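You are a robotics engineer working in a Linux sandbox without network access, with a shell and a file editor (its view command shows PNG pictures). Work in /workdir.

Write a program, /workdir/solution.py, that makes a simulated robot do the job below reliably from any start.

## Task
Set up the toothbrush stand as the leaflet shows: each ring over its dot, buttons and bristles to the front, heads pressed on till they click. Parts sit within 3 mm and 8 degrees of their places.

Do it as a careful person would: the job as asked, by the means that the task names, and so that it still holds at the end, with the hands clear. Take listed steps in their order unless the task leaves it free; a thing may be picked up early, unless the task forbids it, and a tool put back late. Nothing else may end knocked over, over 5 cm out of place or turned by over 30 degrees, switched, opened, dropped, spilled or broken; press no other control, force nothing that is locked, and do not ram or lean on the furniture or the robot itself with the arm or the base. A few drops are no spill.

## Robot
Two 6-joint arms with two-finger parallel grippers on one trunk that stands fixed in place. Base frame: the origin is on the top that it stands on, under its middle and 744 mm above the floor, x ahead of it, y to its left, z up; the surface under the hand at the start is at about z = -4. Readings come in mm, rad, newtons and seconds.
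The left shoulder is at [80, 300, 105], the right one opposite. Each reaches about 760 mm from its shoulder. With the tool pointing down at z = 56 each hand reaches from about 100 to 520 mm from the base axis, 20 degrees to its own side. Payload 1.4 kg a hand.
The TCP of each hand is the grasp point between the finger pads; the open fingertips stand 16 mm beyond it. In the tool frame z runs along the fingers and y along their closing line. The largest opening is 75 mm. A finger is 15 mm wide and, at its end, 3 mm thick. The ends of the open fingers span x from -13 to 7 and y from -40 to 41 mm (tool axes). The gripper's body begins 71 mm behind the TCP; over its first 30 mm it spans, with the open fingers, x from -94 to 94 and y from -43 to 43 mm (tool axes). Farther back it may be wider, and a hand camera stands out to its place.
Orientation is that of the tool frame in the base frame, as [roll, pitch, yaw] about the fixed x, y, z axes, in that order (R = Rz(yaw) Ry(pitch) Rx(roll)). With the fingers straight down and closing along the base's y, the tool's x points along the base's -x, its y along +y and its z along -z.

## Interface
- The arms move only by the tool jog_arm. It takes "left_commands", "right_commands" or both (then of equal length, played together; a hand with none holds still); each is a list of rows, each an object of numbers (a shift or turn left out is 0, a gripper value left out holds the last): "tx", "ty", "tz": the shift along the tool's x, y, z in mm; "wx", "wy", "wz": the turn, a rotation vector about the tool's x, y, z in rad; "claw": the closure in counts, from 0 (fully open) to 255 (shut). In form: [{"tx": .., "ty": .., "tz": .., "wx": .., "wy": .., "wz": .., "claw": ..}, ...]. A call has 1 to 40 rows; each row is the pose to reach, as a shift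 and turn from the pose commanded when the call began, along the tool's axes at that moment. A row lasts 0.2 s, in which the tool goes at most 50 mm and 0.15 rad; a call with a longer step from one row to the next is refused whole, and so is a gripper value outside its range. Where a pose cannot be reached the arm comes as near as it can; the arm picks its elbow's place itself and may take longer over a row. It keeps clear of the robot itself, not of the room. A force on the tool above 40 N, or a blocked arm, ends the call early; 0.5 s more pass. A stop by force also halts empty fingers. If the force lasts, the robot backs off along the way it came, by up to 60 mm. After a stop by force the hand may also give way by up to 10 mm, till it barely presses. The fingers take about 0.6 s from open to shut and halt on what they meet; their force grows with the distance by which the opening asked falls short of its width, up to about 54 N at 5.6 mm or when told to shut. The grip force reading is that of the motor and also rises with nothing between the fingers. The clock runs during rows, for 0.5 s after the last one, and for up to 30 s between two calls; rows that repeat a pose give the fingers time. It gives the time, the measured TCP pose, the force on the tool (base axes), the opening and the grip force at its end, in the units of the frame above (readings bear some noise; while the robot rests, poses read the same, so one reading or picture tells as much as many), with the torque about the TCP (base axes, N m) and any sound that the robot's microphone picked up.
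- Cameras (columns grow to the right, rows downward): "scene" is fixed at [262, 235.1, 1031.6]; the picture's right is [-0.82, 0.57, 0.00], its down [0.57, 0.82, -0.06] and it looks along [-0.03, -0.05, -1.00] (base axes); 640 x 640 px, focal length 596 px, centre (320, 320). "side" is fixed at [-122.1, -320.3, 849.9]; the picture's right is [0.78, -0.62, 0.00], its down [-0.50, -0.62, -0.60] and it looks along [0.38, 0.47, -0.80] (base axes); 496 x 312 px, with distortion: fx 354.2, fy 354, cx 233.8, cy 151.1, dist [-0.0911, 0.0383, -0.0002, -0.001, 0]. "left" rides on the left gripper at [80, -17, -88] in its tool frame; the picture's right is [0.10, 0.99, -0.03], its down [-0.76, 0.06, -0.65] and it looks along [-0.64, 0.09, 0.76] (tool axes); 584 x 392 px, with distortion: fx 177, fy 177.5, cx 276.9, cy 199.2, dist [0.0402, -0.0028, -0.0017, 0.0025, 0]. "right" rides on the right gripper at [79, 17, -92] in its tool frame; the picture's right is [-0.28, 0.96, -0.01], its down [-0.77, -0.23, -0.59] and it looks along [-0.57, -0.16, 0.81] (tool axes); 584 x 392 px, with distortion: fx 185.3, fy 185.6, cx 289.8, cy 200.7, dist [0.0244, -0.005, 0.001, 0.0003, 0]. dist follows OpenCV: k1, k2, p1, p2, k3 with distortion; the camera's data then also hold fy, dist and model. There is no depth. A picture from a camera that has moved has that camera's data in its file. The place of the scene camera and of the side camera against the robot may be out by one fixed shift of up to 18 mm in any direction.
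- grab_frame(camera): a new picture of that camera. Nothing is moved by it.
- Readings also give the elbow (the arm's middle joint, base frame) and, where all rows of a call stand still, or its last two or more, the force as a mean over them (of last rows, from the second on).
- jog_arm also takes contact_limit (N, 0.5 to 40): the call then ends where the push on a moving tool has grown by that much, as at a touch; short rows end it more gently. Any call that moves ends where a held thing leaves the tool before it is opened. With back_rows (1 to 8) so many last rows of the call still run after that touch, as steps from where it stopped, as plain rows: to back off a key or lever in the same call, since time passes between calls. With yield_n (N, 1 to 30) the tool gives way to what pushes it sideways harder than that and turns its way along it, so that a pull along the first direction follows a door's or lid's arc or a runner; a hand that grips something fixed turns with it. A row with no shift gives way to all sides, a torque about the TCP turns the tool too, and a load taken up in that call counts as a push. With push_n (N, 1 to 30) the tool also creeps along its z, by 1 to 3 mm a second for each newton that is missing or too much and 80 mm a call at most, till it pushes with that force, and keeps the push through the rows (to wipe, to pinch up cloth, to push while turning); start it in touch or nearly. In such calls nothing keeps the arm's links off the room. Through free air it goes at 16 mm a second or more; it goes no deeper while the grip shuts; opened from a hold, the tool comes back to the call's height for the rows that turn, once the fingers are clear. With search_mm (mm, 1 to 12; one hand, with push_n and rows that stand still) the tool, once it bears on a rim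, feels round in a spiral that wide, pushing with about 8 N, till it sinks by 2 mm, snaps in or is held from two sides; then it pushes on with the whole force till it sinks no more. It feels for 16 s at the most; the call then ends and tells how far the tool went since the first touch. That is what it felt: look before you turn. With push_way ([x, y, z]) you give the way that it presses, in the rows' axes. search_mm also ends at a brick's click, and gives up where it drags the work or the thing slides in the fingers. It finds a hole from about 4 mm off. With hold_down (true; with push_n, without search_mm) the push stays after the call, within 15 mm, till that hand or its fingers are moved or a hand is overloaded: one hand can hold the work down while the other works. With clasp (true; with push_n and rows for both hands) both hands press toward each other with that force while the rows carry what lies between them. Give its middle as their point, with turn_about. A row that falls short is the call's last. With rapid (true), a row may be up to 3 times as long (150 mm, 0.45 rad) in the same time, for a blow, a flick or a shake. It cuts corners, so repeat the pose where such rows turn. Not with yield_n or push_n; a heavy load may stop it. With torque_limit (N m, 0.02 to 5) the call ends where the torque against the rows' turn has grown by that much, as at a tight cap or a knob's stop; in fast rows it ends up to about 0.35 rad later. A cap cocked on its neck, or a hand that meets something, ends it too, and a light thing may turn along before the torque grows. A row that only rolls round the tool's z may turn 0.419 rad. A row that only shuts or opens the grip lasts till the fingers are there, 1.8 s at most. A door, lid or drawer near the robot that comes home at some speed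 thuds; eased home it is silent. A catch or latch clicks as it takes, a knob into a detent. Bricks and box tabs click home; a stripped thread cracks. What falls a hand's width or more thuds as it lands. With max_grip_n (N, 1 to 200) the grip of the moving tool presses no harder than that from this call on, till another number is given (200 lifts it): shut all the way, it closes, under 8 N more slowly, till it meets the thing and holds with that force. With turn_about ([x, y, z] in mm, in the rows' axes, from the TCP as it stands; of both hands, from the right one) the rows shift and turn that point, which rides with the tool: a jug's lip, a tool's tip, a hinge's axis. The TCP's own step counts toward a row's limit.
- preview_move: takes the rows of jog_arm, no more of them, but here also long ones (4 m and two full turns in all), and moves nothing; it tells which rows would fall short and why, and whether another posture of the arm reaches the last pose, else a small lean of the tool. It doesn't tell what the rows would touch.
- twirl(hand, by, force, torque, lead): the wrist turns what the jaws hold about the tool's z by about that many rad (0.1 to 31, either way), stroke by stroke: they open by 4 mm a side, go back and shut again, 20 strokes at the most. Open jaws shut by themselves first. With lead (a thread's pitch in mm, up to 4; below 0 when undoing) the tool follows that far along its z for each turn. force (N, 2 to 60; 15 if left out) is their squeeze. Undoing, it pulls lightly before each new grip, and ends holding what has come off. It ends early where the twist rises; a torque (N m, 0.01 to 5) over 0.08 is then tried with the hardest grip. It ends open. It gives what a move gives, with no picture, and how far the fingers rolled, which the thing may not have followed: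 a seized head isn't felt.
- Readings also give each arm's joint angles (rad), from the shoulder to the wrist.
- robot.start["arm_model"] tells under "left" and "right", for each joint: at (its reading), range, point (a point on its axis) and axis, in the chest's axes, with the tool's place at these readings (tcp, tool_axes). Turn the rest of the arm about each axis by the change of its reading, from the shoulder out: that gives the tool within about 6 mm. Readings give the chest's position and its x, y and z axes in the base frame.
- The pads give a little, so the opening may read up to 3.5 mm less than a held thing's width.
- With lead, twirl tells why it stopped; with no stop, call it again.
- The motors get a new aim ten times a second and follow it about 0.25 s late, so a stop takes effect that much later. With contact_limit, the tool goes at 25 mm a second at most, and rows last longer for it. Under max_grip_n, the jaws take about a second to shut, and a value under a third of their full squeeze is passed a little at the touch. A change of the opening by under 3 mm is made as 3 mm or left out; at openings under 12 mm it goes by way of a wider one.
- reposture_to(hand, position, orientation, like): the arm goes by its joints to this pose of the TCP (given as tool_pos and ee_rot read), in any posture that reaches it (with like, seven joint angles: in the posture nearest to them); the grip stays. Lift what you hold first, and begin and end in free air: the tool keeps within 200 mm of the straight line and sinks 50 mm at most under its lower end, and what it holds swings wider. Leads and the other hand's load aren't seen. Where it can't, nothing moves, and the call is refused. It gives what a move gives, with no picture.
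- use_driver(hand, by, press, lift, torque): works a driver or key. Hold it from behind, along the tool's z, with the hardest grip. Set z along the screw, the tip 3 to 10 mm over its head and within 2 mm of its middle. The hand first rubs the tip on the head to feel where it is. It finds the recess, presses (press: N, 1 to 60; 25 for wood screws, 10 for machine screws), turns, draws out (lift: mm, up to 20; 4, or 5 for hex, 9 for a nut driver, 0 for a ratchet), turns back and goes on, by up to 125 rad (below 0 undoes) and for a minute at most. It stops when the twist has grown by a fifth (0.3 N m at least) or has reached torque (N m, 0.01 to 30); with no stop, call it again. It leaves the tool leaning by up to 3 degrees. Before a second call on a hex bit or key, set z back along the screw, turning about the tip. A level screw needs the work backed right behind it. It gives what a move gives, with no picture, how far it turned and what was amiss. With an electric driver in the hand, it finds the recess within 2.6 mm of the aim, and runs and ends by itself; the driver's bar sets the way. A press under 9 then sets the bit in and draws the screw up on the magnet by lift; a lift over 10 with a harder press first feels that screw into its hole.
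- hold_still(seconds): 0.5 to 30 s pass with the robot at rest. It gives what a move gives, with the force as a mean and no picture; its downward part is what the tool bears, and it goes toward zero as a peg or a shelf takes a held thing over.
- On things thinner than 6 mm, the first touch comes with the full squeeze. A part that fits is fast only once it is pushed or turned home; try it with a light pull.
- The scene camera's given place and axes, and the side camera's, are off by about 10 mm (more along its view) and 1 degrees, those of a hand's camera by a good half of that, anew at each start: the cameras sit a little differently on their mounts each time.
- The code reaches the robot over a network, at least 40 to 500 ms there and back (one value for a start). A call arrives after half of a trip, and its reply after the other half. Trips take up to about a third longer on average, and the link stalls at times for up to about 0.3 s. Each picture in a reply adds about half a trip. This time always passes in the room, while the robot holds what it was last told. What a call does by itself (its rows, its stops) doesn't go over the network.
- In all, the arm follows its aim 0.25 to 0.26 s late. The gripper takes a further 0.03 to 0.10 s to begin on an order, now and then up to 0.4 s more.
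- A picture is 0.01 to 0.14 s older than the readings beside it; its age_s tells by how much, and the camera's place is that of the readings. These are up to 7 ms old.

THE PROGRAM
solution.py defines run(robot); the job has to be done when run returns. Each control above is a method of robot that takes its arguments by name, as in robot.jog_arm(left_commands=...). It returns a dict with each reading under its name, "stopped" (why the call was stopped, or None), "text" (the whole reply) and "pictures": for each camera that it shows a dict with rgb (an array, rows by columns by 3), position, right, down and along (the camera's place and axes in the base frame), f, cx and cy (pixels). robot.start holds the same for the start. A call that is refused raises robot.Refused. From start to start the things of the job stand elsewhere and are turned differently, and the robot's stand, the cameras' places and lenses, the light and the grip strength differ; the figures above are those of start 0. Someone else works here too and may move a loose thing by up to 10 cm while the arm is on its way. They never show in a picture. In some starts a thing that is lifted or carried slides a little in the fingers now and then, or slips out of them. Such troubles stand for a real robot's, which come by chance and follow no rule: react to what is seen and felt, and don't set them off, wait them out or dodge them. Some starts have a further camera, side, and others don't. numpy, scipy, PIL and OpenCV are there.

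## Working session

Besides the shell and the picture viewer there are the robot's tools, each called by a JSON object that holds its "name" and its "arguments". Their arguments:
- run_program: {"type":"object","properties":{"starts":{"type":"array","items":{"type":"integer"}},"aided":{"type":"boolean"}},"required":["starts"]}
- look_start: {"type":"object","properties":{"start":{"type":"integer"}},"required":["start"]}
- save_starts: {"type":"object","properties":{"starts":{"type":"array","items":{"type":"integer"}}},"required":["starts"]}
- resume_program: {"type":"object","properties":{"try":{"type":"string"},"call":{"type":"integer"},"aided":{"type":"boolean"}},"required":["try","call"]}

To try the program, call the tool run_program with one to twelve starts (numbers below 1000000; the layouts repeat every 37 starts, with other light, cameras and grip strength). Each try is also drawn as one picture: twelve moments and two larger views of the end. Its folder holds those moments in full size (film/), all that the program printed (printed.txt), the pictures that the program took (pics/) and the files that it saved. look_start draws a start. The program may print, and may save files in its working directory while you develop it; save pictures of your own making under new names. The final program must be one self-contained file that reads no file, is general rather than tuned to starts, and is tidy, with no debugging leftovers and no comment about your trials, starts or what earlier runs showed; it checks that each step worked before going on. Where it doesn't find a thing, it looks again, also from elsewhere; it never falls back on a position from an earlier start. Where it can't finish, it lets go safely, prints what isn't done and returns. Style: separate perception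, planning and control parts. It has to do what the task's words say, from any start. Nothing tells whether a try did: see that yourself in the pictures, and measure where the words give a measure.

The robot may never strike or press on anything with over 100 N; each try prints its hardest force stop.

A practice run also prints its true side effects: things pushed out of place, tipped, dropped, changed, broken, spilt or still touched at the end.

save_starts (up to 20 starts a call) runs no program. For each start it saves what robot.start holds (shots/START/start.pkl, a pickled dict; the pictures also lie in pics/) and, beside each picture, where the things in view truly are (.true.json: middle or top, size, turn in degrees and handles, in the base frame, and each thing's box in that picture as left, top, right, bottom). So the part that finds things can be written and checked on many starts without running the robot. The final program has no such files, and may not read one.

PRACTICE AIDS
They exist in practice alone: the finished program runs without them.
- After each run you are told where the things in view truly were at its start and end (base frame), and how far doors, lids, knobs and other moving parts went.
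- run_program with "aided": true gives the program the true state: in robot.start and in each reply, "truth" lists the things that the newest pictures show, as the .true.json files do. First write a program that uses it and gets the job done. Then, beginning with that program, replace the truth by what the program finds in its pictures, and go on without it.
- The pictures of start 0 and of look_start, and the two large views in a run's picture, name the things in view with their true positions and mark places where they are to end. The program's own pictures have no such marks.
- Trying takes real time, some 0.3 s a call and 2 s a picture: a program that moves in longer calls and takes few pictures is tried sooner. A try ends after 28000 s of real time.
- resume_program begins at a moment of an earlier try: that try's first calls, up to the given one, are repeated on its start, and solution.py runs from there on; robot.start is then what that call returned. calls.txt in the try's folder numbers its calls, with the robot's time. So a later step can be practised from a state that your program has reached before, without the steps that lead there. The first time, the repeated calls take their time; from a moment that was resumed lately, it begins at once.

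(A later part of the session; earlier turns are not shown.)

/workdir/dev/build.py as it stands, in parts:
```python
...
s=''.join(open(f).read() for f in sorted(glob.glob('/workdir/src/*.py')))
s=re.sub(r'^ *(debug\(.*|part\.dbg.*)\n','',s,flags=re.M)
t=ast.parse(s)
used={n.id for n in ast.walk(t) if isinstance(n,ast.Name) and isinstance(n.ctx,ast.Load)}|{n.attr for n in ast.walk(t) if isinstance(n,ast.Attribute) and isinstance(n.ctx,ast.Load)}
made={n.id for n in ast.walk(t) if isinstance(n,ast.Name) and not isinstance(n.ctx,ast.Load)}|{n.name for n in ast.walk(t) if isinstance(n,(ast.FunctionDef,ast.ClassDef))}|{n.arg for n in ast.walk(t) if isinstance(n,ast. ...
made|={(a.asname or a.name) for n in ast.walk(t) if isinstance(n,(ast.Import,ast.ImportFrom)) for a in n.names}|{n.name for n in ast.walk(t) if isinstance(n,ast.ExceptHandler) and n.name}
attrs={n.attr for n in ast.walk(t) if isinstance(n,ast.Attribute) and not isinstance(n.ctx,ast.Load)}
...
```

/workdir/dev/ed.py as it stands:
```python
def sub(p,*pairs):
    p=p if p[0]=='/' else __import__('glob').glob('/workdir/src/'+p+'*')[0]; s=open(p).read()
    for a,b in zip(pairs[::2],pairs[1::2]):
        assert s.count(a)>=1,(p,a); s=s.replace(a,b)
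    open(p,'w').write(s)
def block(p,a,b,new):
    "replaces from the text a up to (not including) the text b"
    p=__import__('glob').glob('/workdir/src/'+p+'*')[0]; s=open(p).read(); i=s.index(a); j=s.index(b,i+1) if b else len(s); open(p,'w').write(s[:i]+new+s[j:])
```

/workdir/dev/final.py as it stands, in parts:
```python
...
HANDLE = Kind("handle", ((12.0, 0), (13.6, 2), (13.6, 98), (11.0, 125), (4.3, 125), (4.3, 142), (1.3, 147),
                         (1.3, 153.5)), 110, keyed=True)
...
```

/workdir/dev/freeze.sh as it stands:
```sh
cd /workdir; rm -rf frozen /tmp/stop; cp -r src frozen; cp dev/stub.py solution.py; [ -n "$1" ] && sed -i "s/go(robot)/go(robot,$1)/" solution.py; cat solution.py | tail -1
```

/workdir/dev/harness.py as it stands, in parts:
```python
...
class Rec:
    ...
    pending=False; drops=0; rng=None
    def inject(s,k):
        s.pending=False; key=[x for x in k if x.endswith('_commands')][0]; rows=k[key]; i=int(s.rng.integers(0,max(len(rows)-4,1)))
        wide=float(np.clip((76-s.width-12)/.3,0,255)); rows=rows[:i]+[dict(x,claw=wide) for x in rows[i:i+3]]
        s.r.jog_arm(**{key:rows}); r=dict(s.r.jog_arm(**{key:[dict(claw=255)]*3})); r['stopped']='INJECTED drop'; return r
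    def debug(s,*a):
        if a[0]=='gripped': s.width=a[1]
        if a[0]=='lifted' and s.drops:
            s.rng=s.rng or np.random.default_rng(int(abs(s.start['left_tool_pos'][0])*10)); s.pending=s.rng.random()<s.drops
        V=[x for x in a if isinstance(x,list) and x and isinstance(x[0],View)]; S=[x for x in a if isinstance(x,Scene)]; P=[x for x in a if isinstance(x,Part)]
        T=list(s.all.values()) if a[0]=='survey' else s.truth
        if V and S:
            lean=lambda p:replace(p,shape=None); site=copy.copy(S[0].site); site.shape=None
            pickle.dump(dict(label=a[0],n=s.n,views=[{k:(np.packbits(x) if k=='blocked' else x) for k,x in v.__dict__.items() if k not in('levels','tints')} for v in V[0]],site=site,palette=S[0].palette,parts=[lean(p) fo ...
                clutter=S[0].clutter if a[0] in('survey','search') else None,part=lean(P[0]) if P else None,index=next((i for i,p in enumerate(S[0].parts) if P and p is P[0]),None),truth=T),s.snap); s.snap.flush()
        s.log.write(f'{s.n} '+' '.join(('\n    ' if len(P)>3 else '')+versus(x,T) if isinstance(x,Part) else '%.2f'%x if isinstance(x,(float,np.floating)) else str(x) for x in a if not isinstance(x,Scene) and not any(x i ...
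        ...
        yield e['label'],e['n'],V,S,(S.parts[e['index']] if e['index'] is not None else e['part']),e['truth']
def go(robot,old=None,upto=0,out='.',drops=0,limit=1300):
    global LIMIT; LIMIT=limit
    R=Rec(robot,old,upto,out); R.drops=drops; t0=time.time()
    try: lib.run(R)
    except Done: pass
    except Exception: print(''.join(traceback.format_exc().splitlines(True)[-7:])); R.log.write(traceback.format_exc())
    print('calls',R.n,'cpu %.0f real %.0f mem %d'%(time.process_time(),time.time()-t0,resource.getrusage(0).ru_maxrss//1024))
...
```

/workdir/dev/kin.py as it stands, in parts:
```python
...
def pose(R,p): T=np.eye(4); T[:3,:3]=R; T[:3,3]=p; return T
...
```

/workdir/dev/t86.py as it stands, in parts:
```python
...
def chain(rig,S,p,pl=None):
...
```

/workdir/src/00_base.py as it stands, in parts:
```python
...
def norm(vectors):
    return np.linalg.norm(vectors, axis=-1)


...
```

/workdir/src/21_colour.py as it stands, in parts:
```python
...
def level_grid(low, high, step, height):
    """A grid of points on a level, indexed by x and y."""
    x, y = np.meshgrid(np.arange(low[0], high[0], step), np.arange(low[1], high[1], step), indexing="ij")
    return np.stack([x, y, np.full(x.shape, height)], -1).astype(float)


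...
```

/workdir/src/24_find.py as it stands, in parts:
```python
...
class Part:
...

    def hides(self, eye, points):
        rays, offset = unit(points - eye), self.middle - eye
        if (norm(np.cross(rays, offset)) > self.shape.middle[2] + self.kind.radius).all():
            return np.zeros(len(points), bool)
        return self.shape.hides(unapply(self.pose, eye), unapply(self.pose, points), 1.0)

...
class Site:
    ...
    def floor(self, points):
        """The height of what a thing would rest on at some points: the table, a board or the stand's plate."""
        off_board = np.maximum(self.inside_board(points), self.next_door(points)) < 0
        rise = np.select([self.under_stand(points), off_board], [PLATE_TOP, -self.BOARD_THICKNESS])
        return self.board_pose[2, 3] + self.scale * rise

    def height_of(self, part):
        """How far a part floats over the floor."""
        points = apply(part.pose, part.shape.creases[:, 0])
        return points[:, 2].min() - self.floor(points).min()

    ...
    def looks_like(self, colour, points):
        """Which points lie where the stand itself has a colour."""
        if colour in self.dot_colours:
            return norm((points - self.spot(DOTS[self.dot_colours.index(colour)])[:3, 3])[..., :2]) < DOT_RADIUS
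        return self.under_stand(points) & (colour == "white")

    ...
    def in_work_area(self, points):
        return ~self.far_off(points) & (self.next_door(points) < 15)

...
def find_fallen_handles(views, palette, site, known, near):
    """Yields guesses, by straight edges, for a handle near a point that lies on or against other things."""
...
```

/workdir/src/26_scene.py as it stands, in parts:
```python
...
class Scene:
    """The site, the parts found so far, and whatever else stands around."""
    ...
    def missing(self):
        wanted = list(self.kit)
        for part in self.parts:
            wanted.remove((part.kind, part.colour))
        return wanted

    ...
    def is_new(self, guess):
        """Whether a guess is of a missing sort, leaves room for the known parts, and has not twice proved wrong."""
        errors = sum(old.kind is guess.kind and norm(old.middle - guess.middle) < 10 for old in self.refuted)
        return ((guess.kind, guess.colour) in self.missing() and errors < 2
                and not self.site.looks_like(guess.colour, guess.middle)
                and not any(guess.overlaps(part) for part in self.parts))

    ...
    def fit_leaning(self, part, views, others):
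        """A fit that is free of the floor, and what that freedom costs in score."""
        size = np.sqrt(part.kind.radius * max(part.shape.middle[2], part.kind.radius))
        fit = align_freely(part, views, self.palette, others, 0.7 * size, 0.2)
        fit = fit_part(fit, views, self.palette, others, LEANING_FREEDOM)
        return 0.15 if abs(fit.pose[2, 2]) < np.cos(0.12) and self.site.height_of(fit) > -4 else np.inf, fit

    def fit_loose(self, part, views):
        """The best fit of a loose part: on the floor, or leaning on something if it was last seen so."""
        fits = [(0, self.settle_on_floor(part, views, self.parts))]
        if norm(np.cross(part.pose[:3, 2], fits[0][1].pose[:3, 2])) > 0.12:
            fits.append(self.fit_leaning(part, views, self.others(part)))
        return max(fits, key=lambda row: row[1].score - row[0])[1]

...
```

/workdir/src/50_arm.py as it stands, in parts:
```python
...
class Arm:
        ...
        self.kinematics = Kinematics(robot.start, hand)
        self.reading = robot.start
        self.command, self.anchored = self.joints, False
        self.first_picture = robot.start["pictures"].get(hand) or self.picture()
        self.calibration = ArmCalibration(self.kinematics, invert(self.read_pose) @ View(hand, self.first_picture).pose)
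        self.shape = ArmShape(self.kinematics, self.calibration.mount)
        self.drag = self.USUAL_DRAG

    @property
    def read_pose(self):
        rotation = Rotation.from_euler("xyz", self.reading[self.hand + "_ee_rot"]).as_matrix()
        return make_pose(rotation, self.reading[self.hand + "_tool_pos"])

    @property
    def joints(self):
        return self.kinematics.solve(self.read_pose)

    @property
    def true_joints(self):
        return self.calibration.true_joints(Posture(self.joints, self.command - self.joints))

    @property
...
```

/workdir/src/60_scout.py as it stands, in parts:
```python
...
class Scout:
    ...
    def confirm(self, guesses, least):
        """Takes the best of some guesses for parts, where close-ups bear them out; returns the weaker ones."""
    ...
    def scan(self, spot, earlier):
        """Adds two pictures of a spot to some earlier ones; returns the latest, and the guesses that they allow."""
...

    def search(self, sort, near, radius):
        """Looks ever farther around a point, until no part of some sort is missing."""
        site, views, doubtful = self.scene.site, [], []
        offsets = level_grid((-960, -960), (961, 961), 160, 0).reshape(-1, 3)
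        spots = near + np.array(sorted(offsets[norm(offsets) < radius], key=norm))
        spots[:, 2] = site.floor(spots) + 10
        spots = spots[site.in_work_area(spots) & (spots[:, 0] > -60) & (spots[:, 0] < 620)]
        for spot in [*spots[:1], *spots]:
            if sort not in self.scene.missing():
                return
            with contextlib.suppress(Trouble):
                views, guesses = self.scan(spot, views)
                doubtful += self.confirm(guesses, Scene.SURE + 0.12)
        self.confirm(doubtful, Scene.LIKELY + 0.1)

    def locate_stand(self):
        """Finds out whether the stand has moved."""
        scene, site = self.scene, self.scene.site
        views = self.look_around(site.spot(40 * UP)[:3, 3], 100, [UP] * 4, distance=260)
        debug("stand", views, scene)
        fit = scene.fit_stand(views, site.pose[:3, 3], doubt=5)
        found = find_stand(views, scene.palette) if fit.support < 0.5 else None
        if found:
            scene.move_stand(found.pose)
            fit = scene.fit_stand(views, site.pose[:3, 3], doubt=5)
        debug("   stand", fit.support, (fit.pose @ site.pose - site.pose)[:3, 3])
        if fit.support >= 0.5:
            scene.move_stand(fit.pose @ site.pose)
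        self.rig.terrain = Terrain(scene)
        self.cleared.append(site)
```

```bash
cd /workdir/dev && python - <<'E'
from ed import *
sub('26','''        if norm(np.cross(part.pose[:3, 2], fits[0][1].pose[:3, 2])) > 0.12:
''','''        if not part.plumb:
''','''0.15 if abs(fit.pose[2, 2]) < np.cos(0.12) and self.site.height_of(fit) > -4 else np.inf, fit''','''np.inf if fit.plumb or self.site.height_of(fit) < -4 else 0.15, fit''',
'''"""The best fit of a loose part: on the floor, or leaning on something if it was last seen so."""''','''"""The best fit of a loose part: on the floor or, unless it was seen standing, leaning on something."""''',
'''                and not self.site.looks_like(guess.colour, guess.middle)
''','''                and (guess.kind is HANDLE and guess.lying or not self.site.looks_like(guess.colour, guess.middle))
''')
sub('24','''    def hides(self, eye, points):
        rays, offset''','''    @property
    def plumb(self):
        return abs(self.pose[2, 2]) > np.cos(0.12)

    def hides(self, eye, points):
        rays, offset''')
block('60','    def search(','    def locate_stand','''    def search(self, sort, near, radius):
        """Looks ever farther around a point, until no part of some sort is missing."""
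        scene, site, views, doubtful, scans = self.scene, self.scene.site, [], [], []
        offsets = level_grid((-960, -960), (961, 961), 160, 0).reshape(-1, 3)
        spots = near + np.array(sorted(offsets[norm(offsets) < radius], key=norm))
        spots[:, 2] = site.floor(spots) + 10
        spots = spots[site.in_work_area(spots) & (spots[:, 0] > -60) & (spots[:, 0] < 620)]
        for spot in [*spots[:1], *spots]:
            if sort not in scene.missing():
                return
            with contextlib.suppress(Trouble):
                views, guesses = self.scan(spot, views)
                doubtful += self.confirm(guesses, Scene.SURE + 0.12)
                scans.append(find_fallen_handles(views[-4:], scene.palette, site, scene.parts, spot))
        if sort[0] is HANDLE:
            self.confirm(itertools.filterfalse(self.rig.terrain.buries, itertools.chain(*scans)), Scene.LIKELY + 0.15)
        self.confirm(doubtful, Scene.LIKELY + 0.1)

''')
sub('/workdir/dev/harness.py','''    def inject(s,k):
''','''    topple=0
    def inject(s,k):
        if s.pending=='topple':
            s.pending=False; key=[x for x in k if x.endswith('_commands')][0]; a=np.random.default_rng(int(abs(s.start['left_tool_pos'][0])*10)).uniform(0,6.28)
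            rows=[dict(tx=22*np.cos(a)*f,ty=22*np.sin(a)*f) for f in(.3,.6,1,1,1)]; rows+=[dict(rows[-1],claw=0)]*8
            s.r.jog_arm(**{key:rows}); s.r.jog_arm(**{key:[dict(tz=-10.*i) for i in range(1,7)]}); r=dict(s.r.jog_arm(**{key:[dict(claw=255)]*3})); r['stopped']='INJECTED topple'; return r
''','''        if a[0]=='gripped':''','''        if a[0]=='hover' and s.topple: s.topple-=1; s.pending='topple'
        if a[0]=='gripped':''','drops=0,limit=1300):','drops=0,limit=1300,topple=0):','R.drops=drops;','R.drops=drops; R.topple=topple;')
E
cd /workdir; python dev/build.py; cat dev/stub.py; cat src/50_arm.py
```

```text
unused []
undefined []
lines 2960 long []
import os,sys; sys.path.insert(0,'/workdir/dev'); os.environ['SRC']='/workdir/frozen'
import harness
def run(robot): harness.go(robot)


# ======================================================================================
# Control: the arms
# ======================================================================================

class Arm:
    """Moves one soft arm. Tool poses that go in and out are true ones, not those of the motors."""

    ROWS_PER_CALL = 40
    USUAL_DRAG = 1e-3 * np.array([[6, 9, 12, 11, 10, 8], [-6, -10, -13, -14, -10, -8]])

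    def __init__(self, robot, hand):
        self.robot, self.hand = robot, hand
        self.kinematics = Kinematics(robot.start, hand)
        self.reading = robot.start
        self.command, self.anchored = self.joints, False
        self.first_picture = robot.start["pictures"].get(hand) or self.picture()
        self.calibration = ArmCalibration(self.kinematics, invert(self.read_pose) @ View(hand, self.first_picture).pose)
        self.shape = ArmShape(self.kinematics, self.calibration.mount)
        self.drag = self.USUAL_DRAG

    @property
    def read_pose(self):
        rotation = Rotation.from_euler("xyz", self.reading[self.hand + "_ee_rot"]).as_matrix()
        return make_pose(rotation, self.reading[self.hand + "_tool_pos"])

    @property
    def joints(self):
        return self.kinematics.solve(self.read_pose)

    @property
    def true_joints(self):
        return self.calibration.true_joints(Posture(self.joints, self.command - self.joints))

    @property
    def tool(self):
        return self.calibration.tool_at(self.true_joints)

    @property
    def opening(self):
        return self.reading[self.hand + "_gripper_width"]

    def picture(self):
        return self.robot.grab_frame(camera=self.hand)["pictures"][self.hand]

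    def clouds(self, joints=None):
        """The arm as convex clouds of points, in its present posture or another."""
        joints = self.true_joints if joints is None else joints
        pieces = self.shape.whole(joints, self.calibration.tool_at(joints), self.opening)
        return [apply(pose, hull.rim) for hull, pose in pieces]

    def lens(self):
        """What the camera can see past the fingers, in the tool's frame."""
        view = View(self.hand, self.first_picture)
        view.pose = self.calibration.mount
        view.block([apply(pose, hull.rim) for hull, pose in self.shape.hand(np.eye(4), self.opening)], 3)
        return view

    def anchor(self, commands=()):
        """Makes the commanded pose known, by asking outright for one of some motor postures or the present one."""
        self.command, self.anchored = self.joints, False
        for command in [*commands, self.joints]:
            pose = self.kinematics.pose(command)
            with contextlib.suppress(self.robot.Refused):
                self.reading = self.robot.reposture_to(
                    hand=self.hand, position=pose[:3, 3].tolist(), like=self.reading[self.hand + "_joint angles"],
                    orientation=Rotation.from_matrix(pose[:3, :3]).as_euler("xyz").tolist())
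                self.command, self.anchored = command, True
                return

    def rows_for(self, commands, opening=None):
        steps = invert(self.kinematics.pose(self.command)) @ self.kinematics.pose(commands)
        claw = {} if opening is None else {"claw": float(np.clip((76 - opening) / 0.3, 0, 255))}
        return {self.hand + "_commands": [dict(zip(("tx", "ty", "tz", "wx", "wy", "wz"), row), **claw)
                                          for row in np.hstack([steps[:, :3, 3], rot_log(steps[:, :3, :3])]).tolist()]}

    def accepts(self, postures):
        """Whether the robot would let the arm into some postures, coming from above."""
        commands = self.calibration.motor_joints(np.array(postures))
        stops = [self.command, np.r_[self.command[0], READY[1:]], np.r_[commands[0, 0], READY[1:]], commands[0]]
        way = np.vstack([np.linspace(first, last, 12)[1:] for first, last in itertools.pairwise(stops)])
        try:
            reply = self.robot.preview_move(**self.rows_for(np.vstack([way, commands])))
        except self.robot.Refused:
            return False
        short = re.search(r"fall short: row ([\d, ]+)", reply["text"])
        return not short or int(short[1].split(",")[-1]) <= len(way)

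    def play(self, commands, opening=None, **options):
        """Sends motor postures, one a row."""
        for first in range(0, len(commands), self.ROWS_PER_CALL):
            way = np.array([self.command, *commands[first:first + self.ROWS_PER_CALL]])
            try:
                self.reading = self.robot.jog_arm(**self.rows_for(way[1:], opening), **options)
            except self.robot.Refused as refusal:
                raise Trouble(f"a move of the {self.hand} arm was refused: {refusal}") from None
            self.command = way[-1]
            reasons = [text for key, text in self.reading.items() if text and (key == "stopped" or "out of reach" in key)]
            if reasons:
                reached = norm((way - self.joints) * Reach.LEVERS).argmin()
                self.anchor(way[max(reached - 1, 0)::-1][:2])
                raise Trouble(f"the {self.hand} arm was stopped: {reasons[0]}")

    def rows_between(self, first, last, stride):
        """Postures from one to another, so spaced that the tool goes one stride in each row."""
        poses = self.kinematics.pose(np.linspace(first, last, 9))
        steps = invert(poses[:-1]) @ poses[1:]
        length = 8 * np.maximum(norm(steps[:, :3, 3]), 330 * norm(rot_log(steps[:, :3, :3]))).max()
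        return list(np.linspace(first, last, int(max(length, 250 * abs(last - first).max()) / stride) + 2)[1:])

    def command_for(self, target, motion):
        """The motor command that brings the true joints to a target against their friction."""
        share = np.clip(0.5 + motion / 0.003, 0, 1)
        pull = share * self.drag[0] + (1 - share) * self.drag[1]
        return 2 * target - self.calibration.true_joints(Posture(target, pull)) + pull

    def follow(self, waypoints, stride=35.0, pause=0):
        """Moves through true joint postures, and learns the joints' friction from where it ends."""
        here, command, rows = self.true_joints, self.command, []
        for target in waypoints:
            motion, here = target - here, target
            rows += [command] * pause * bool(rows) + self.rows_between(command, self.command_for(target, motion), stride)
            command = rows[-1]
        self.play(rows + [command] * 3)
        surprise = np.clip(self.command - self.joints - self.drag, -0.012, 0.012) * [motion > 0.004, motion < -0.004]
        self.drag = self.USUAL_DRAG * np.clip((self.drag + 0.4 * surprise) / self.USUAL_DRAG, 0.25, 1.7)

    def settle(self, tool, point=(0, 0, 0), tolerance=0.8, tries=7):
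        """Nudges the tool until a point that rides with it is where the tool pose asks; returns the miss."""
        for left in range(tries, -1, -1):
            miss = norm((apply(self.tool, point) - apply(tool, point)) * [1, 1, 0.7])
            turn = norm(rot_log(self.tool[:3, :3].T @ tool[:3, :3]))
            if not left or max(miss, 50 * turn) < tolerance or miss > 5 and left < tries - 1:
                return miss
            self.glide(tool)
            tolerance *= 1.15

    def glide(self, tool, stride=12.0, point=(0, 0, 0)):
        """Moves to a tool pose so that a point that rides with the tool goes straight."""
        rider = make_pose(position=point)
        here, there = self.tool @ rider, tool @ rider
        length = max(norm(there[:3, 3] - here[:3, 3]), 150 * norm(rot_log(here[:3, :3].T @ there[:3, :3])))
        poses = blend(here, there, np.linspace(0, 1, int(length / 12) + 2)[1:]) @ invert(rider)
        waypoints = self.calibration.joints_for(poses)
        if self.calibration.slack(waypoints).min() < 0:
            raise Trouble(f"a straight move is out of the {self.hand} arm's reach")
        self.follow(waypoints, stride)

    def set_opening(self, opening=None, **options):
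        """Moves the fingers; with no opening given, they are only given the time to come to rest."""
        try:
            self.play([self.command] * 3, opening, **options)
        except Trouble:
            self.anchor()
            self.play([self.command] * 3, opening, **options)

    def press_down(self, tool, most):
        """Bears down harder and harder over a tool pose until something clicks or gives way, then eases off.

        Returns whether the click came, and how far the tool sank.
        """
        trim, push, depth, clicked, easing = np.zeros(6), 3.0, -np.inf, False, False
        while push > -3:
            torques = self.kinematics.bearing(self.true_joints, max(push, 0))
            bent = self.true_joints + 0.7 * self.calibration.sag * torques
            height = self.calibration.tool_at(bent)[2, 3] - tool[2, 3]
            error = self.calibration.joints_for(shifted(tool, height * UP)) - bent
            easing |= not np.isfinite(error).all()
            trim += 0.6 * np.nan_to_num(error)
            try:
                self.play([self.joints + np.nan_to_num(error) + trim - torques / self.kinematics.STIFFNESS] * 2)
            except Trouble:
                easing = True
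            clicked |= any(sound in str(self.reading.get("heard")) for sound in ("snap", "click"))
            depth = depth if easing else max(depth, -height)
            easing |= clicked or push >= most or depth > 1.5 * SNAP_TRAVEL
            debug("   press", push, self.force, depth, clicked)
            push += -4 if easing else 3
        return clicked, depth


class Rig:
    """Both arms. One works at a time, while the other waits folded over its own foot."""

    NARROW, ARM_GAP = 14.0, 112.0

    def __init__(self, robot):
        self.arms = {hand: Arm(robot, hand) for hand in HANDS}
        self.arm = self.arms["left"]
        self.berths = {hand: READY for hand in HANDS}
        self.terrain = None
        self.held, self.grip = None, None

    def other(self, arm):
        return self.arms[HANDS[arm.hand == "left"]]

    def unfold(self):
        """Lifts the hands from where they start, and folds the arms."""
        for arm in self.arms.values():
            position = arm.tool[:3, 3]
            outward = unit((position - arm.kinematics.base) * [1, 1, 0])
            tipped = turned_about(position, 0.55 * np.cross(outward, UP)) @ arm.tool
            arm.glide(shifted(tipped, (255 - position[2]) * UP), stride=20)
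            arm.anchor()
            arm.set_opening(self.NARROW)
            arm.follow([np.r_[arm.true_joints[0], READY[1:]], READY], stride=45)

    def look(self):
        arm = self.arm
        view = View(arm.hand, arm.picture())
        joints = arm.kinematics.solve(view.pose @ invert(arm.calibration.stated_mount))
        view.posture, view.opening = Posture(joints, arm.command - joints), arm.opening
        view.pose = arm.calibration.tool_at(arm.calibration.true_joints(view.posture)) @ arm.calibration.mount
        self.mask(view, 2)
        return view

    def mask(self, view, margin):
        """Marks where the robot shows in a picture."""
        arm = self.arms[view.name]
        view.tool = view.pose @ invert(arm.calibration.mount)
        own = arm.shape.hand(view.tool, view.opening) + arm.shape.limbs(arm.calibration.true_joints(view.posture))
        view.block([apply(pose, hull.rim) for hull, pose in own] + self.other(arm).clouds(), margin)

    def reach(self, arm, without=(), opening=None):
        """What an arm can do among the known things, with what it holds, while the other arm is in its berth."""
        parts = [part for part in self.terrain.scene.parts if part not in (*without, self.held)]
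        load = None
        if self.held not in (None, *without) and arm is self.arm:
            load = unapply(self.grip, self.held.shape.rims().reshape(-1, 3))
        other, padding = self.other(arm), circle(self.ARM_GAP, self.ARM_GAP, around(8))[:, None]
        clouds = [np.vstack(cloud + padding) for cloud in other.clouds(self.berths[other.hand])]
        return Reach(arm.calibration, arm.shape, self.terrain.with_things(parts, clouds), opening or arm.opening, load)

    def track_held(self):
        if self.held:
            self.held.pose = self.arm.tool @ invert(self.grip)

    def travel(self, joints):
        arm = self.arm
        arm.follow(self.reach(arm).path(arm.true_joints, joints), 25 if self.held else 38, pause=1)
        if not arm.anchored:
            arm.anchor()

    def choose_berths(self):
        """Turns each folded arm aside, as far as no wall is near."""
        for hand, arm in self.arms.items():
            postures = np.linspace(ASIDE, READY, 5) * MIRRORS[hand]
            self.berths[hand] = postures[np.minimum(self.reach(arm).clearance(postures), 22).argmax()]
            self.arm = arm
            self.park()

    def park(self):
        berth = self.berths[self.arm.hand]
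        if abs(self.arm.true_joints - berth).max() > 0.05:
            self.travel(berth)

    def use(self, hand):
        if hand != self.arm.hand:
            self.park()
            self.arm = self.arms[hand]
            self.arm.anchor([self.arm.command])
        return self.arm
```

```bash
cd /workdir && sh dev/freeze.sh 'topple=2,limit=420'
```

```text
def run(robot): harness.go(robot,topple=2,limit=420)
```

{"name": "run_program", "arguments": {"starts": [44,45,46,47], "aided": true}}

```text
start 44: the program ran to its end; ended at 1036 s after 425 calls; force stops 0; side effects: none; picture: runs/038_start44/film.png
truly, at the start (base frame, mm): toothbrush handle middle [159.0, 451.0, 82.0], turned 153.0 degrees; pink ring middle [237.0, 386.0, 10.0], turned -162.0 degrees; brush cover middle [221.0, -205.0, 20.0], turned -95.0 degrees; toothbrush handle middle [233.0, 458.0, 82.0], turned 140.0 degrees; teal ring middle [316.0, 392.0, 10.0], turned -164.0 degrees; brush cover middle [343.0, -240.0, 11.0], turned 70.0 degrees; toothbrush handle middle [306.0, 465.0, 82.0], turned -35.0 degrees; yellow ring middle [192.0, 361.0, 10.0], turned -140.0 degrees; brush cover middle [422.0, -100.0, 20.0], turned -170.0 degrees; mint rinsing cup middle [396.0, 163.0, 44.0], turned -154.0 degrees; mint rinsing cup middle [349.0, 21.0, 44.0], turned -9.0 degrees; brush head middle [230.0, -152.0, 42.0], turned -140.0 degrees; brush head middle [285.0, -146.0, 42.0], turned 2.0 degrees; brush head middle [375.0, -138.0, 42.0], turned -115.0 degrees; blue pyjama shorts middle [329.0, -397.0, 30.0], its own corners (two of the hem, then the upper outer ends) [[323.0, -445.0, -2.0], [440.0, -429.0, -2.0], [444.0, -319.0, 1.0], [293.0, -307.0, 0.0]],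 the middle of its top edge [403.0, -369.0, -2.0], 19% lying open; toothbrush leaflet middle [560.0, 236.0, 137.0], turned -85.0 degrees
truly, at the end (base frame, mm): toothbrush handle middle [249.0, 91.0, 100.0], turned -84.0 degrees; pink ring middle [237.0, 386.0, 10.0], turned -162.0 degrees; brush cover middle [221.0, -205.0, 20.0], turned -95.0 degrees; toothbrush handle middle [239.0, 201.0, 100.0], turned -85.0 degrees; teal ring middle [243.0, 146.0, 152.0], turned 172.0 degrees; brush cover middle [343.0, -240.0, 11.0], turned 70.0 degrees; toothbrush handle middle [244.0, 146.0, 100.0], turned -84.0 degrees; yellow ring middle [249.0, 91.0, 152.0], turned -148.0 degrees; brush cover middle [422.0, -100.0, 20.0], turned -170.0 degrees; mint rinsing cup middle [396.0, 163.0, 44.0], turned -154.0 degrees; mint rinsing cup middle [355.0, 22.0, 44.0], turned -9.0 degrees; brush head middle [230.0, -152.0, 42.0], turned -140.0 degrees; brush head middle [285.0, -146.0, 42.0], turned 2.0 degrees; brush head middle [375.0, -138.0, 42.0], turned -115.0 degrees; orange coupling middle [265.0, 609.0, 14.0], turned -74.0 degrees; blue pyjama shorts middle [329.0, -397.0, 30.0], its own corners (two of the hem, then the upper outer ends) [[323.0, -445.0, -2.0], [440.0, -429.0, -2.0], [444.0, -319.0, 1.0], [293.0, -307.0, 0.0]], the middle of its top edge [403.0, -369.0, -2.0], 19% lying open
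[98] white handle (right): the left arm was stopped: INJECTED topple
[111] white handle (right): the white handle is not where it should be
[140] white handle (right): the left arm was stopped: INJECTED topple
[151] white handle (right): the white handle is not where it should be
[243] white handle (left): the white head seems to have been moved
calls 421 cpu 164 real 1475 mem 331

start 45: the program ran to its end; ended at 1047 s after 425 calls; force stops 0; side effects: none; picture: runs/038_start45/film.png
truly, at the start (base frame, mm): toothbrush handle middle [254.0, 168.0, 78.0], turned 86.0 degrees; pink ring middle [234.0, 110.0, 7.0], turned 131.0 degrees; brush cover middle [147.0, -477.0, 16.0], turned -13.0 degrees; toothbrush handle middle [327.0, 158.0, 78.0], turned 33.0 degrees; teal ring middle [373.0, 79.0, 7.0], turned 94.0 degrees; brush cover middle [253.0, -401.0, 16.0], turned 4.0 degrees; toothbrush handle middle [400.0, 149.0, 78.0], turned 55.0 degrees; yellow ring middle [312.0, 77.0, 7.0], turned -124.0 degrees; brush cover middle [368.0, -397.0, 16.0], turned 154.0 degrees; mint rinsing cup middle [390.0, -190.0, 41.0], turned -130.0 degrees; mint rinsing cup middle [354.0, -312.0, 41.0], turned -165.0 degrees; brush head middle [194.0, -439.0, 39.0], turned -27.0 degrees; brush head middle [246.0, -435.0, 39.0], turned -93.0 degrees; brush head middle [333.0, -466.0, 39.0], turned -139.0 degrees; pink coupling middle [398.0, 335.0, 11.0], turned -82.0 degrees; orange coupling middle [298.0, 301.0, 11.0], turned -141.0 degrees
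truly, at the end (base frame, mm): toothbrush handle middle [379.0, -160.0, 14.0], turned 139.0 degrees; pink ring middle [234.0, 110.0, 7.0], turned 131.0 degrees; brush cover middle [147.0, -477.0, 16.0], turned -13.0 degrees; toothbrush handle middle [123.0, -255.0, 5.0], turned -1.0 degrees; teal ring middle [373.0, 79.0, 7.0], turned 94.0 degrees; brush cover middle [253.0, -402.0, 16.0], turned 4.0 degrees; toothbrush handle middle [270.0, -147.0, 96.0], turned -100.0 degrees; yellow ring middle [312.0, 76.0, 7.0], turned -124.0 degrees; brush cover middle [368.0, -397.0, 16.0], turned 154.0 degrees; mint rinsing cup middle [394.0, -193.0, 41.0], turned -129.0 degrees; mint rinsing cup middle [354.0, -312.0, 41.0], turned -165.0 degrees; brush head middle [194.0, -439.0, 39.0], turned -27.0 degrees; brush head middle [246.0, -435.0, 39.0], turned -93.0 degrees; brush head middle [333.0, -466.0, 39.0], turned -139.0 degrees; toothbrush stand middle [258.0, -145.0, 22.0], turned -97.0 degrees; toothbrush work board middle [424.0, -166.0, 5.0], turned -97.0 degrees
[97] white handle (right): the right arm was stopped: stopped in row 6 (right hand): the held thing left the tool; the commanded pose i
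[175] white handle (right): the white handle seems to have been moved
[211] white handle (right): the right arm was stopped: INJECTED topple
[222] white handle (right): the white handle is not where it should be
[253] white handle (right): the right arm was stopped: INJECTED topple
[264] white handle (right): the white handle is not where it should be
calls 421 cpu 351 real 1569 mem 382

start 46: the program ran to its end; ended at 1197 s after 425 calls; force stops 0; side effects: none; picture: runs/038_start46/film.png
truly, at the start (base frame, mm): toothbrush handle middle [231.0, 392.0, 75.0], turned 135.0 degrees; pink ring middle [219.0, 328.0, 6.0], turned -173.0 degrees; brush cover middle [337.0, -142.0, 15.0], turned -16.0 degrees; toothbrush handle middle [301.0, 391.0, 75.0], turned 64.0 degrees; teal ring middle [350.0, 321.0, 6.0], turned -59.0 degrees; brush cover middle [194.0, -26.0, 15.0], turned -176.0 degrees; toothbrush handle middle [372.0, 390.0, 75.0], turned -167.0 degrees; yellow ring middle [277.0, 302.0, 6.0], turned -100.0 degrees; brush cover middle [419.0, -105.0, 15.0], turned -37.0 degrees; mint rinsing cup middle [440.0, 189.0, 39.0], turned 158.0 degrees; mint rinsing cup middle [444.0, 21.0, 39.0], turned -101.0 degrees; brush head middle [211.0, -226.0, 37.0], turned -112.0 degrees; brush head middle [287.0, -191.0, 37.0], turned -39.0 degrees; brush head middle [340.0, -186.0, 37.0], turned -106.0 degrees; blue pyjama shorts middle [296.0, -456.0, 26.0], its own corners (two of the hem, then the upper outer ends) [[285.0, -503.0, -5.0], [403.0, -500.0, -5.0], [419.0, -391.0, -2.0], [270.0, -363.0, -4.0]], the middle of its top edge [373.0, -436.0, -5.0], 19% lying open; toothbrush work board middle [428.0, 91.0, 4.0], turned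 -91.0 degrees
truly, at the end (base frame, mm): toothbrush handle middle [278.0, 41.0, 92.0], turned -90.0 degrees; pink ring middle [219.0, 328.0, 6.0], turned -173.0 degrees; brush cover middle [337.0, -142.0, 15.0], turned -16.0 degrees; toothbrush handle middle [279.0, 94.0, 92.0], turned -87.0 degrees; teal ring middle [350.0, 321.0, 6.0], turned -59.0 degrees; brush cover middle [194.0, -26.0, 15.0], turned -176.0 degrees; toothbrush handle middle [377.0, 99.0, 13.0], turned -1.0 degrees; yellow ring middle [277.0, 302.0, 6.0], turned -100.0 degrees; brush cover middle [419.0, -105.0, 15.0], turned -37.0 degrees; mint rinsing cup middle [437.0, 278.0, 39.0], turned 155.0 degrees; mint rinsing cup middle [443.0, 20.0, 39.0], turned -102.0 degrees; brush head middle [211.0, -226.0, 37.0], turned -112.0 degrees; brush head middle [287.0, -191.0, 37.0], turned -39.0 degrees; brush head middle [340.0, -186.0, 37.0], turned -106.0 degrees; toothbrush leaflet middle [589.0, 145.0, 139.0], turned -91.0 degrees; toothbrush work board middle [428.0, 91.0, 4.0], turned -91.0 degrees
[99] white handle (right): the left arm was stopped: INJECTED topple
[110] white handle (right): the white handle is not where it should be
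[158] white handle (right): the left arm was stopped: INJECTED topple
[169] white handle (right): the white handle is not where it should be
[358] white handle (left): the left arm was stopped: row 1 (row 1: the arm would meet the robot's body; short by 3.0 mm and 0.0 rad)
calls 421 cpu 495 real 1817 mem 407

start 47: the program ran to its end; ended at 1212 s after 425 calls; force stops 0; side effects: teeth handle is still touched; picture: runs/038_start47/film.png
truly, at the start (base frame, mm): toothbrush handle middle [324.0, 338.0, 72.0], turned -118.0 degrees; pink ring middle [298.0, 280.0, 3.0], turned 55.0 degrees; brush cover middle [244.0, -331.0, 3.0], turned -145.0 degrees; toothbrush handle middle [393.0, 321.0, 72.0], turned 148.0 degrees; teal ring middle [388.0, 265.0, 3.0], turned -158.0 degrees; brush cover middle [102.0, -98.0, 3.0], turned -170.0 degrees; toothbrush handle middle [462.0, 304.0, 72.0], turned 95.0 degrees; yellow ring middle [445.0, 248.0, 3.0], turned 165.0 degrees; brush cover middle [440.0, -145.0, 12.0], turned 166.0 degrees; mint rinsing cup middle [383.0, -7.0, 36.0], turned -33.0 degrees; mint rinsing cup middle [365.0, -143.0, 36.0], turned 114.0 degrees; brush head middle [165.0, -245.0, 34.0], turned -121.0 degrees; brush head middle [260.0, -247.0, 34.0], turned -106.0 degrees; brush head middle [301.0, -279.0, 34.0], turned -110.0 degrees; blue coupling middle [410.0, 526.0, 7.0], turned -91.0 degrees; green coupling middle [361.0, 531.0, 7.0], turned -71.0 degrees
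truly, at the end (base frame, mm): toothbrush handle middle [319.0, -215.0, 12.0], turned -121.0 degrees; pink ring middle [298.0, 280.0, 3.0], turned 55.0 degrees; brush cover middle [244.0, -331.0, 3.0], turned -145.0 degrees; toothbrush handle middle [304.0, 35.0, 89.0], turned -104.0 degrees; teal ring middle [388.0, 265.0, 3.0], turned -158.0 degrees; brush cover middle [102.0, -98.0, 3.0], turned -170.0 degrees; toothbrush handle middle [291.0, -15.0, 89.0], turned -103.0 degrees; yellow ring middle [445.0, 248.0, 3.0], turned 165.0 degrees; brush cover middle [440.0, -145.0, 12.0], turned 166.0 degrees; mint rinsing cup middle [388.0, -4.0, 36.0], turned -27.0 degrees; mint rinsing cup middle [365.0, -143.0, 36.0], turned 114.0 degrees; brush head middle [165.0, -245.0, 34.0], turned -121.0 degrees; brush head middle [260.0, -247.0, 34.0], turned -106.0 degrees; brush head middle [301.0, -279.0, 34.0], turned -110.0 degrees; toothbrush stand middle [293.0, 38.0, 18.0], turned -104.0 degrees; toothbrush work board middle [449.0, -1.0, 1.0], turned -104.0 degrees
[96] white handle (right): the left arm was stopped: INJECTED topple
[107] white handle (right): the white handle is not where it should be
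[215] white handle (right): the left arm was stopped: INJECTED topple
[226] white handle (right): the white handle is not where it should be
[389] white handle (left): there is no clear way for the arm
calls 421 cpu 370 real 1765 mem 417
```

```bash
cd /workdir && python dev/build.py go && for s in 45 46 47; do echo == $s; grep -av "^[0-9]*    \(lower\|press\|seen\|target\)\|^    \|watch\|in hand\|at grip\|lifted\| down\|examine" runs/038_start$s/log.txt | cut -c1-125 | awk '{if($2=="search"){printf "S%s ",$1}else print}'; done
```

```text
unused []
undefined []
lines 2960 long []
== 45
66 calibration 1050 5710 0.23 [1.29 0.59 0.51 0.82 1.11 1.05]
76 calibration 1105 6226 0.24 [1.21 0.58 0.49 0.78 1.04 0.99]
76 survey 
82    found white handle [326 162  77] y-57 t0 s0.55 {d[-0.9  4.2 -0.8] dy0 t0}
82 plan white handle (right) right 1.92 True
95 gripped 22.70 26.65 [0.4 0.6 0.3]
96 HEARD None stopped in row 6 (right hand): the held thing left the tool; the commanded pose is now the measured one
97 PRINT white handle (right): the right arm was stopped: stopped in row 6 (right hand): the held thing left the tool; the co
S103 113    found white handle [257 170  79] y-3 t0 s0.61 {d[2.9 1.7 1.4] dy1 t0}
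117    found teal ring [375  79   7] y0 t0 s0.97 {d[2.2 0.2 0.5] t0}
S117 S121 S125 133    found white handle [402 149  77] y-36 t0 s0.71 {d[ 2.3  0.1 -0.9] dy-1 t0}
S133 141    found pink ring [236 113   8] y0 t0 s0.58 {d[2.2 2.5 0.6] t0}
145    found pink ring [236 112   9] y0 t0 s0.70 {d[2.5 1.8 1.7] t0}
S145 S149 S153 153    guess white handle [320 -61  54] y47 t75 s0.59 {d[ -10.  -196.7  -24.1] dy113 t19}
157    found white handle [286 -96  82] y76 t71 s0.26 {d[ -43.8 -231.7    4.2] dy142 t19}
162    found white handle [281 -78  35] y180 t88 s0.28 {d[ -48.6 -213.6  -43.5] dy-114 t19}
162    guess white handle [331 142  77] y-76 t15 s0.59 {d[ 0.6  5.7 -1.1] dy-10 t19}
166    found white handle [333 137  81] y-66 t19 s0.73 {d[3.3 1.5 2.7] dy-0 t19}
170    found white handle [334 139  78] y-66 t19 s0.76 {d[3.6 2.7 0.4] dy0 t19}
170 plan white handle (right) right 2.31 True
175 PRINT white handle (right): the white handle seems to have been moved
180    found white handle [328 137  85] y158 t36 s0.47 {d[-2.5  0.8  7. ] dy-136 t19}
184    found white handle [330 138  77] y-65 t19 s0.71 {d[ 0.1  2.3 -0.8] dy1 t19}
188    found white handle [332 133  81] y-65 t27 s0.55 {d[ 2.3 -2.6  3.1] dy1 t19}
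192    found white handle [330 138  78] y-66 t19 s0.70 {d[ 0.5  2.  -0.3] dy0 t19}
192 plan white handle (right) right 2.55 True
205 gripped 24.20 26.65 [-1.  -0.7  0.5]
209 hover white handle [ 259 -199  130] y172 t1 s0.59 {d[-1.1  1.6  1.5] dy-1 t1} 24.00
210 HEARD None INJECTED topple
211 PRINT white handle (right): the right arm was stopped: INJECTED topple
218    found white handle [ 262 -202  104] y-31 t3 s0.27 {d[138.7  52.6  98.8] dy60 t91}
222    found white handle [ 261 -199   95] y55 t0 s0.20 {d[137.7  56.3  90.4] dy146 t91}
222 PRINT white handle (right): the white handle is not where it should be
S227 227    guess white handle [ 120 -250    7] y3 t90 s0.92 {d[-2.7  4.5  2.3] dy94 t91}
231    found white handle [ 119 -251    7] y5 t91 s0.91 {d[-4.2  3.9  1.6] dy96 t91}
235    found white handle [255 170  78] y-6 t0 s0.77 {d[ 0.6  2.2 -0.3] dy-2 t0}
235 plan white handle (right) right 2.26 True
246 gripped 23.10 26.65 [0.4 0.  0.3]
251 hover white handle [ 260 -197  130] y172 t1 s0.77 {d[-3.4  1.7  0.5] dy-1 t1} 23.10
252 HEARD None INJECTED topple
253 PRINT white handle (right): the right arm was stopped: INJECTED topple
260    found white handle [ 260 -199  115] y-93 t1 s0.24 {d[-119.   -38.6  100.8] dy-142 t91}
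264    found white handle [ 261 -191   96] y90 t0 s0.17 {d[-118.3  -31.4   81.8] dy41 t91}
264 PRINT white handle (right): the white handle is not where it should be
S269 269    guess white handle [ 376 -159   15] y-42 t90 s0.91 {d[-2.9  1.   0.7] dy-91 t91}
273    found white handle [ 377 -159   15] y-174 t91 s0.89 {d[-2.2  1.   0.6] dy137 t91}
277    found white handle [401 149  77] y-37 t0 s0.81 {d[ 0.6  0.3 -0.6] dy-2 t0}
277 plan white handle (middle) left 1.57 True
288 gripped 23.50 26.65 [-1.6  0.   2.4]
293 hover white handle [ 267 -143  118] y172 t2 s0.82 {d[-1.1  5.8 15.4] dy1 t2} 23.10
302 jam white handle [ 267 -143  112] y172 t0 s0.82 {d[-0.8  5.4 16.2] dy0 t2}
324    found white handle [ 270 -145   95] y170 t0 s0.55 {d[-0.4  1.9 -0.6] dy0 t0}
328    found white handle [ 269 -145   96] y170 t0 s0.55 {d[-0.9  2.3 -0.4] dy0 t0}
328 verify white handle (middle) [-1.32 -0.18 -0.09] -1.72
332    found white handle [ 120 -251    7] y4 t91 s0.98 {d[-2.9  3.7  1.7] dy95 t91}
387 PRINT white handle (left): the part cannot be gripped where it is
392    found white handle [ 120 -251    6] y177 t91 s0.87 {d[-2.9  3.6  1.3] dy-92 t91}
== 46
66 calibration 694 3435 0.22 [0.76 0.21 0.29 0.48 0.67 0.51]
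76 calibration 818 4343 0.23 [0.78 0.21 0.29 0.47 0.64 0.56]
76 survey 
83    found white handle [300 391  76] y-27 t0 s0.69 {d[-1.1 -0.4  1.1] dy-1 t0}
83 plan white handle (right) left 0.79 True
92 gripped 21.80 25.57 [ 0.9 -0.4 -0.1]
97 hover white handle [276  42 126] y179 t1 s0.81 {d[-0.6 -1.4  1.5] dy-1 t1} 21.80
98 HEARD None INJECTED topple
99 PRINT white handle (right): the left arm was stopped: INJECTED topple
106    found white handle [277  40  92] y-70 t0 s0.27 {d[-147.1  -72.5   79.3] dy14 t91}
110    found white handle [276  40  93] y-71 t0 s0.25 {d[-147.5  -73.    79.7] dy13 t91}
110 PRINT white handle (right): the white handle is not where it should be
S115 S121 121    guess white handle [420 113  17] y8 t91 s0.66 {d[-4.5  0.2  3.7] dy92 t91}
127    found white handle [426  85  17] y13 t87 s0.69 {d[  2.3 -28.    4.3] dy97 t91}
131    found white handle [426  85  16] y10 t88 s0.73 {d[  2.2 -28.5   2.9] dy94 t91}
131    guess white handle [420 113  17] y8 t91 s0.66 {d[-4.5  0.2  3.7] dy92 t91}
135    found white handle [426  85  16] y12 t88 s0.69 {d[  2.4 -28.1   3.5] dy96 t91}
139    found white handle [423 112  15] y11 t92 s0.76 {d[-0.7 -1.2  1.5] dy95 t91}
143    found white handle [372 389  76] y104 t0 s0.62 {d[-0.4 -1.   1.2] dy1 t0}
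143 plan white handle (right) left 0.75 True
152 gripped 23.30 25.57 [ 0.1 -1.3 -0.7]
156 hover white handle [275  41 129] y179 t1 s0.81 {d[ 0.2 -0.3  2. ] dy1 t0} 23.30
157 HEARD None INJECTED topple
158 PRINT white handle (right): the left arm was stopped: INJECTED topple
165    found white handle [269  76  89] y-25 t25 s0.45 {d[-154.9  -36.7   75.7] dy59 t91}
169    found white handle [276  41  93] y4 t0 s0.28 {d[-147.7  -72.2   79.8] dy88 t91}
169 PRINT white handle (right): the white handle is not where it should be
178    found mint cup [434 159  76] y-2 t29 s0.24 {d[  -3.3 -119.    36.7] t0}
182    found mint cup [493 162  41] y0 t0 s0.21 {d[  56.  -115.8    2. ] t0}
S182 S186 S192 S196 S202 202    guess mint cup [432 275  42] y0 t0 s0.69 {d[-5.2 -2.5  2.7] t0}
206    found mint cup [433 276  41] y0 t0 s0.67 {d[-3.6 -1.8  1.7] t0}
210    found mint cup [436 277  41] y0 t0 s0.84 {d[-0.9 -1.4  1.6] t0}
S214 S220 S226 S232 S236 236    guess white handle [59 13  6] y24 t91 s0.61 {d[-1.  -1.2  1.3] dy-95 t91}
243    found white handle [60 12  8] y25 t91 s0.79 {d[-0.4 -2.4  3.1] dy-94 t91}
247    found white handle [229 392  76] y44 t0 s0.64 {d[-2.3 -0.   1.2] dy-1 t0}
247 plan white handle (right) left 0.80 True
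257 gripped 22.60 25.57 [2.  0.4 2. ]
262 hover white handle [276  41 127] y179 t1 s0.75 {d[-2.  -2.1  1.3] dy-1 t1} 22.60
277    found white handle [277  40  93] y-180 t0 s0.64 {d[-1.  -1.   0.9] dy0 t0}
277 verify white handle (right) [-0.5   0.27 -0.62] 1.24
281    found white handle [424 112  16] y8 t91 s0.86 {d[ 0.  -1.5  3.1] dy92 t91}
281 plan white handle (middle) left 4.39 True
290 gripped 21.80 25.57 [ 0.3 -0.3  1.6]
295 hover white handle [275  94 125] y179 t1 s0.66 {d[-1.6  0.   1.1] dy-4 t1} 22.00
313    found white handle [279  92  94] y-177 t0 s0.59 {d[-0.4 -1.6  1.8] dy-0 t0}
313 verify white handle (middle) [-1.44  0.69  0.26] 3.81
317    found white handle [58 13  8] y24 t91 s0.70 {d[-2.  -1.3  2.7] dy-95 t91}
345 plan white handle (left) left 21.28 False
358 PRINT white handle (left): the left arm was stopped: row 1 (row 1: the arm would meet the robot's body; short by 3.0 mm a
364    found white handle [60 13  7] y24 t91 s0.75 {d[-0.2 -1.2  2.5] dy-95 t91}
395 plan white handle (left) left 20.98 False
405 gripped 23.90 25.57 [-0.4  1.2  0.3]
421    found white handle [376  97  15] y1 t91 s0.78 {d[-0.6 -1.7  1.9] dy92 t91}
421 plan white handle (left) left 4.31 True
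== 47
66 calibration 898 4523 0.21 [0.72 0.26 0.31 0.46 0.59 0.52]
76 calibration 1031 5463 0.23 [0.73 0.26 0.31 0.47 0.58 0.57]
76 survey 
83    found white handle [325 339  72] y153 t0 s0.72 {d[0.7 0.9 0.4] dy1 t0}
83 plan white handle (right) left 0.73 True
90 gripped 23.10 25.71 [-0.6  0.9  1.6]
94 hover white handle [288 -15 124] y166 t1 s0.80 {d[1.2 0.4 1.6] dy1 t1} 23.00
95 HEARD None INJECTED topple
96 PRINT white handle (right): the left arm was stopped: INJECTED topple
103    found white handle [290 -15  91] y69 t1 s0.11 {d[228.9 -14.5  90.1] dy142 t91}
107    found white handle [290 -15  91] y70 t0 s0.11 {d[229.2 -14.6  89.6] dy143 t91}
107 PRINT white handle (right): the white handle is not where it should be
S112 S116 S122 122    guess white handle [130 126 112] y-0 t37 s0.65 {d[ 68.8 125.8 110.6] dy73 t91}
126    found white handle [130 126  64] y98 t0 s0.00 {d[ 69.2 126.1  63.4] dy171 t91}
132    found white handle [130 126  64] y164 t0 s0.00 {d[ 69.5 125.7  63.4] dy-123 t91}
S138 S144 144    guess white handle [430 263  83] y2 t28 s0.74 {d[-32.5 -41.2  10.7] dy-3 t0}
148    found white handle [460 307  72] y40 t0 s0.79 {d[-1.7  2.7  0.2] dy35 t0}
152    found white handle [461 305  72] y6 t0 s0.72 {d[-0.8  1.1  0.4] dy1 t0}
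152    guess white handle [132 123 116] y-19 t35 s0.66 {d[ 71.2 123.  114.7] dy54 t91}
156    found white handle [136 123  64] y114 t0 s0.00 {d[ 75.1 123.   63.5] dy-173 t91}
162    found white handle [135 121  64] y111 t0 s0.00 {d[ 73.6 121.5  63.1] dy-176 t91}
S166 S170 S176 S182 S187 187    guess white handle [60  1  4] y-165 t91 s0.52 {d[-0.9  0.7  3. ] dy-92 t91}
191    found white handle [60  1  3] y-164 t90 s0.61 {d[-1.1  0.8  2.2] dy-91 t91}
197    found white handle [393 323  73] y57 t0 s0.68 {d[-0.1  0.8  0.8] dy0 t0}
197 plan white handle (right) left 1.39 True
208 gripped 23.90 25.71 [-0.5 -0.6  0.3]
213 hover white handle [289 -16 124] y166 t1 s0.79 {d[-0.8 -0.5  2.3] dy-0 t0} 23.90
214 HEARD None INJECTED topple
215 PRINT white handle (right): the left arm was stopped: INJECTED topple
222    found white handle [324 -15  70] y-35 t29 s0.35 {d[-71.3  40.   59.5] dy7 t91}
226    found white handle [290 -15  91] y164 t0 s0.05 {d[-104.6   39.6   81.2] dy-154 t91}
226 PRINT white handle (right): the white handle is not where it should be
S231 231    guess white handle [394 -54  12] y-132 t92 s0.83 {d[-1.2  1.   2.3] dy-90 t91}
235    found white handle [394 -54  12] y-131 t91 s0.80 {d[-1.2  1.   1.9] dy-89 t91}
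239    found white handle [462 305  73] y4 t0 s0.62 {d[0.4 1.  1. ] dy-1 t0}
239 plan white handle (right) left 1.11 True
247 gripped 22.70 25.71 [0.9 0.8 1.9]
252 hover white handle [290 -14 122] y166 t1 s0.82 {d[-0.4  0.1  2.3] dy-1 t1} 22.70
270    found white handle [291 -15  91] y169 t0 s0.62 {d[-0.1 -0.   2.1] dy2 t0}
270 verify white handle (right) [-1.1  -0.05  0.84] 3.38
276    found white handle [394 -55  12] y-130 t91 s0.90 {d[-0.8 -0.1  2. ] dy-88 t91}
276 plan white handle (middle) right 9.20 False
288 gripped 22.40 25.71 [-0.5  0.1  1.4]
300    found white handle [ 407 -261   12] y177 t91 s0.92 {d[0.  0.2 1.7] dy44 t91}
300 plan white handle (middle) right 6.67 True
308 gripped 23.00 25.71 [-0.6 -0.8  1.8]
313 hover white handle [301  37 119] y-36 t1 s0.83 {d[ 0.  -0.8  0.5] dy-105 t1} 23.00
331    found white handle [303  37  89] y82 t0 s0.68 {d[ 0.2  0.7 -0.4] dy13 t0}
331 verify white handle (middle) [ 0.16 -0.58 -1.71] -83.81
331 plan white handle (middle) left 1.89 True
343 gripped 22.00 25.71 [ 2.6 -0.6  0.2]
347 hover white handle [299  38 121] y166 t1 s0.83 {d[ 0.4 -1.4  2.7] dy14 t1} 22.00
361    found white handle [303  36  90] y152 t0 s0.63 {d[-0.3 -0.1  1. ] dy0 t0}
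361 verify white handle (middle) [ 0.16  0.64 -0.31] -13.83
361 plan white handle (middle) left 1.01 True
370 gripped 21.80 25.71 [0.  0.4 0.5]
374 hover white handle [302  38 125] y166 t1 s0.83 {d[-1.1  1.1  2.1] dy0 t1} 21.80
389 PRINT white handle (left): there is no clear way for the arm
396    found white handle [58  2  4] y-166 t92 s0.61 {d[-2.7  1.8  2.9] dy-93 t91}
400 plan white handle (left) right 19.23 False
409 gripped 23.80 25.71 [-0.7  0.1  0. ]
```

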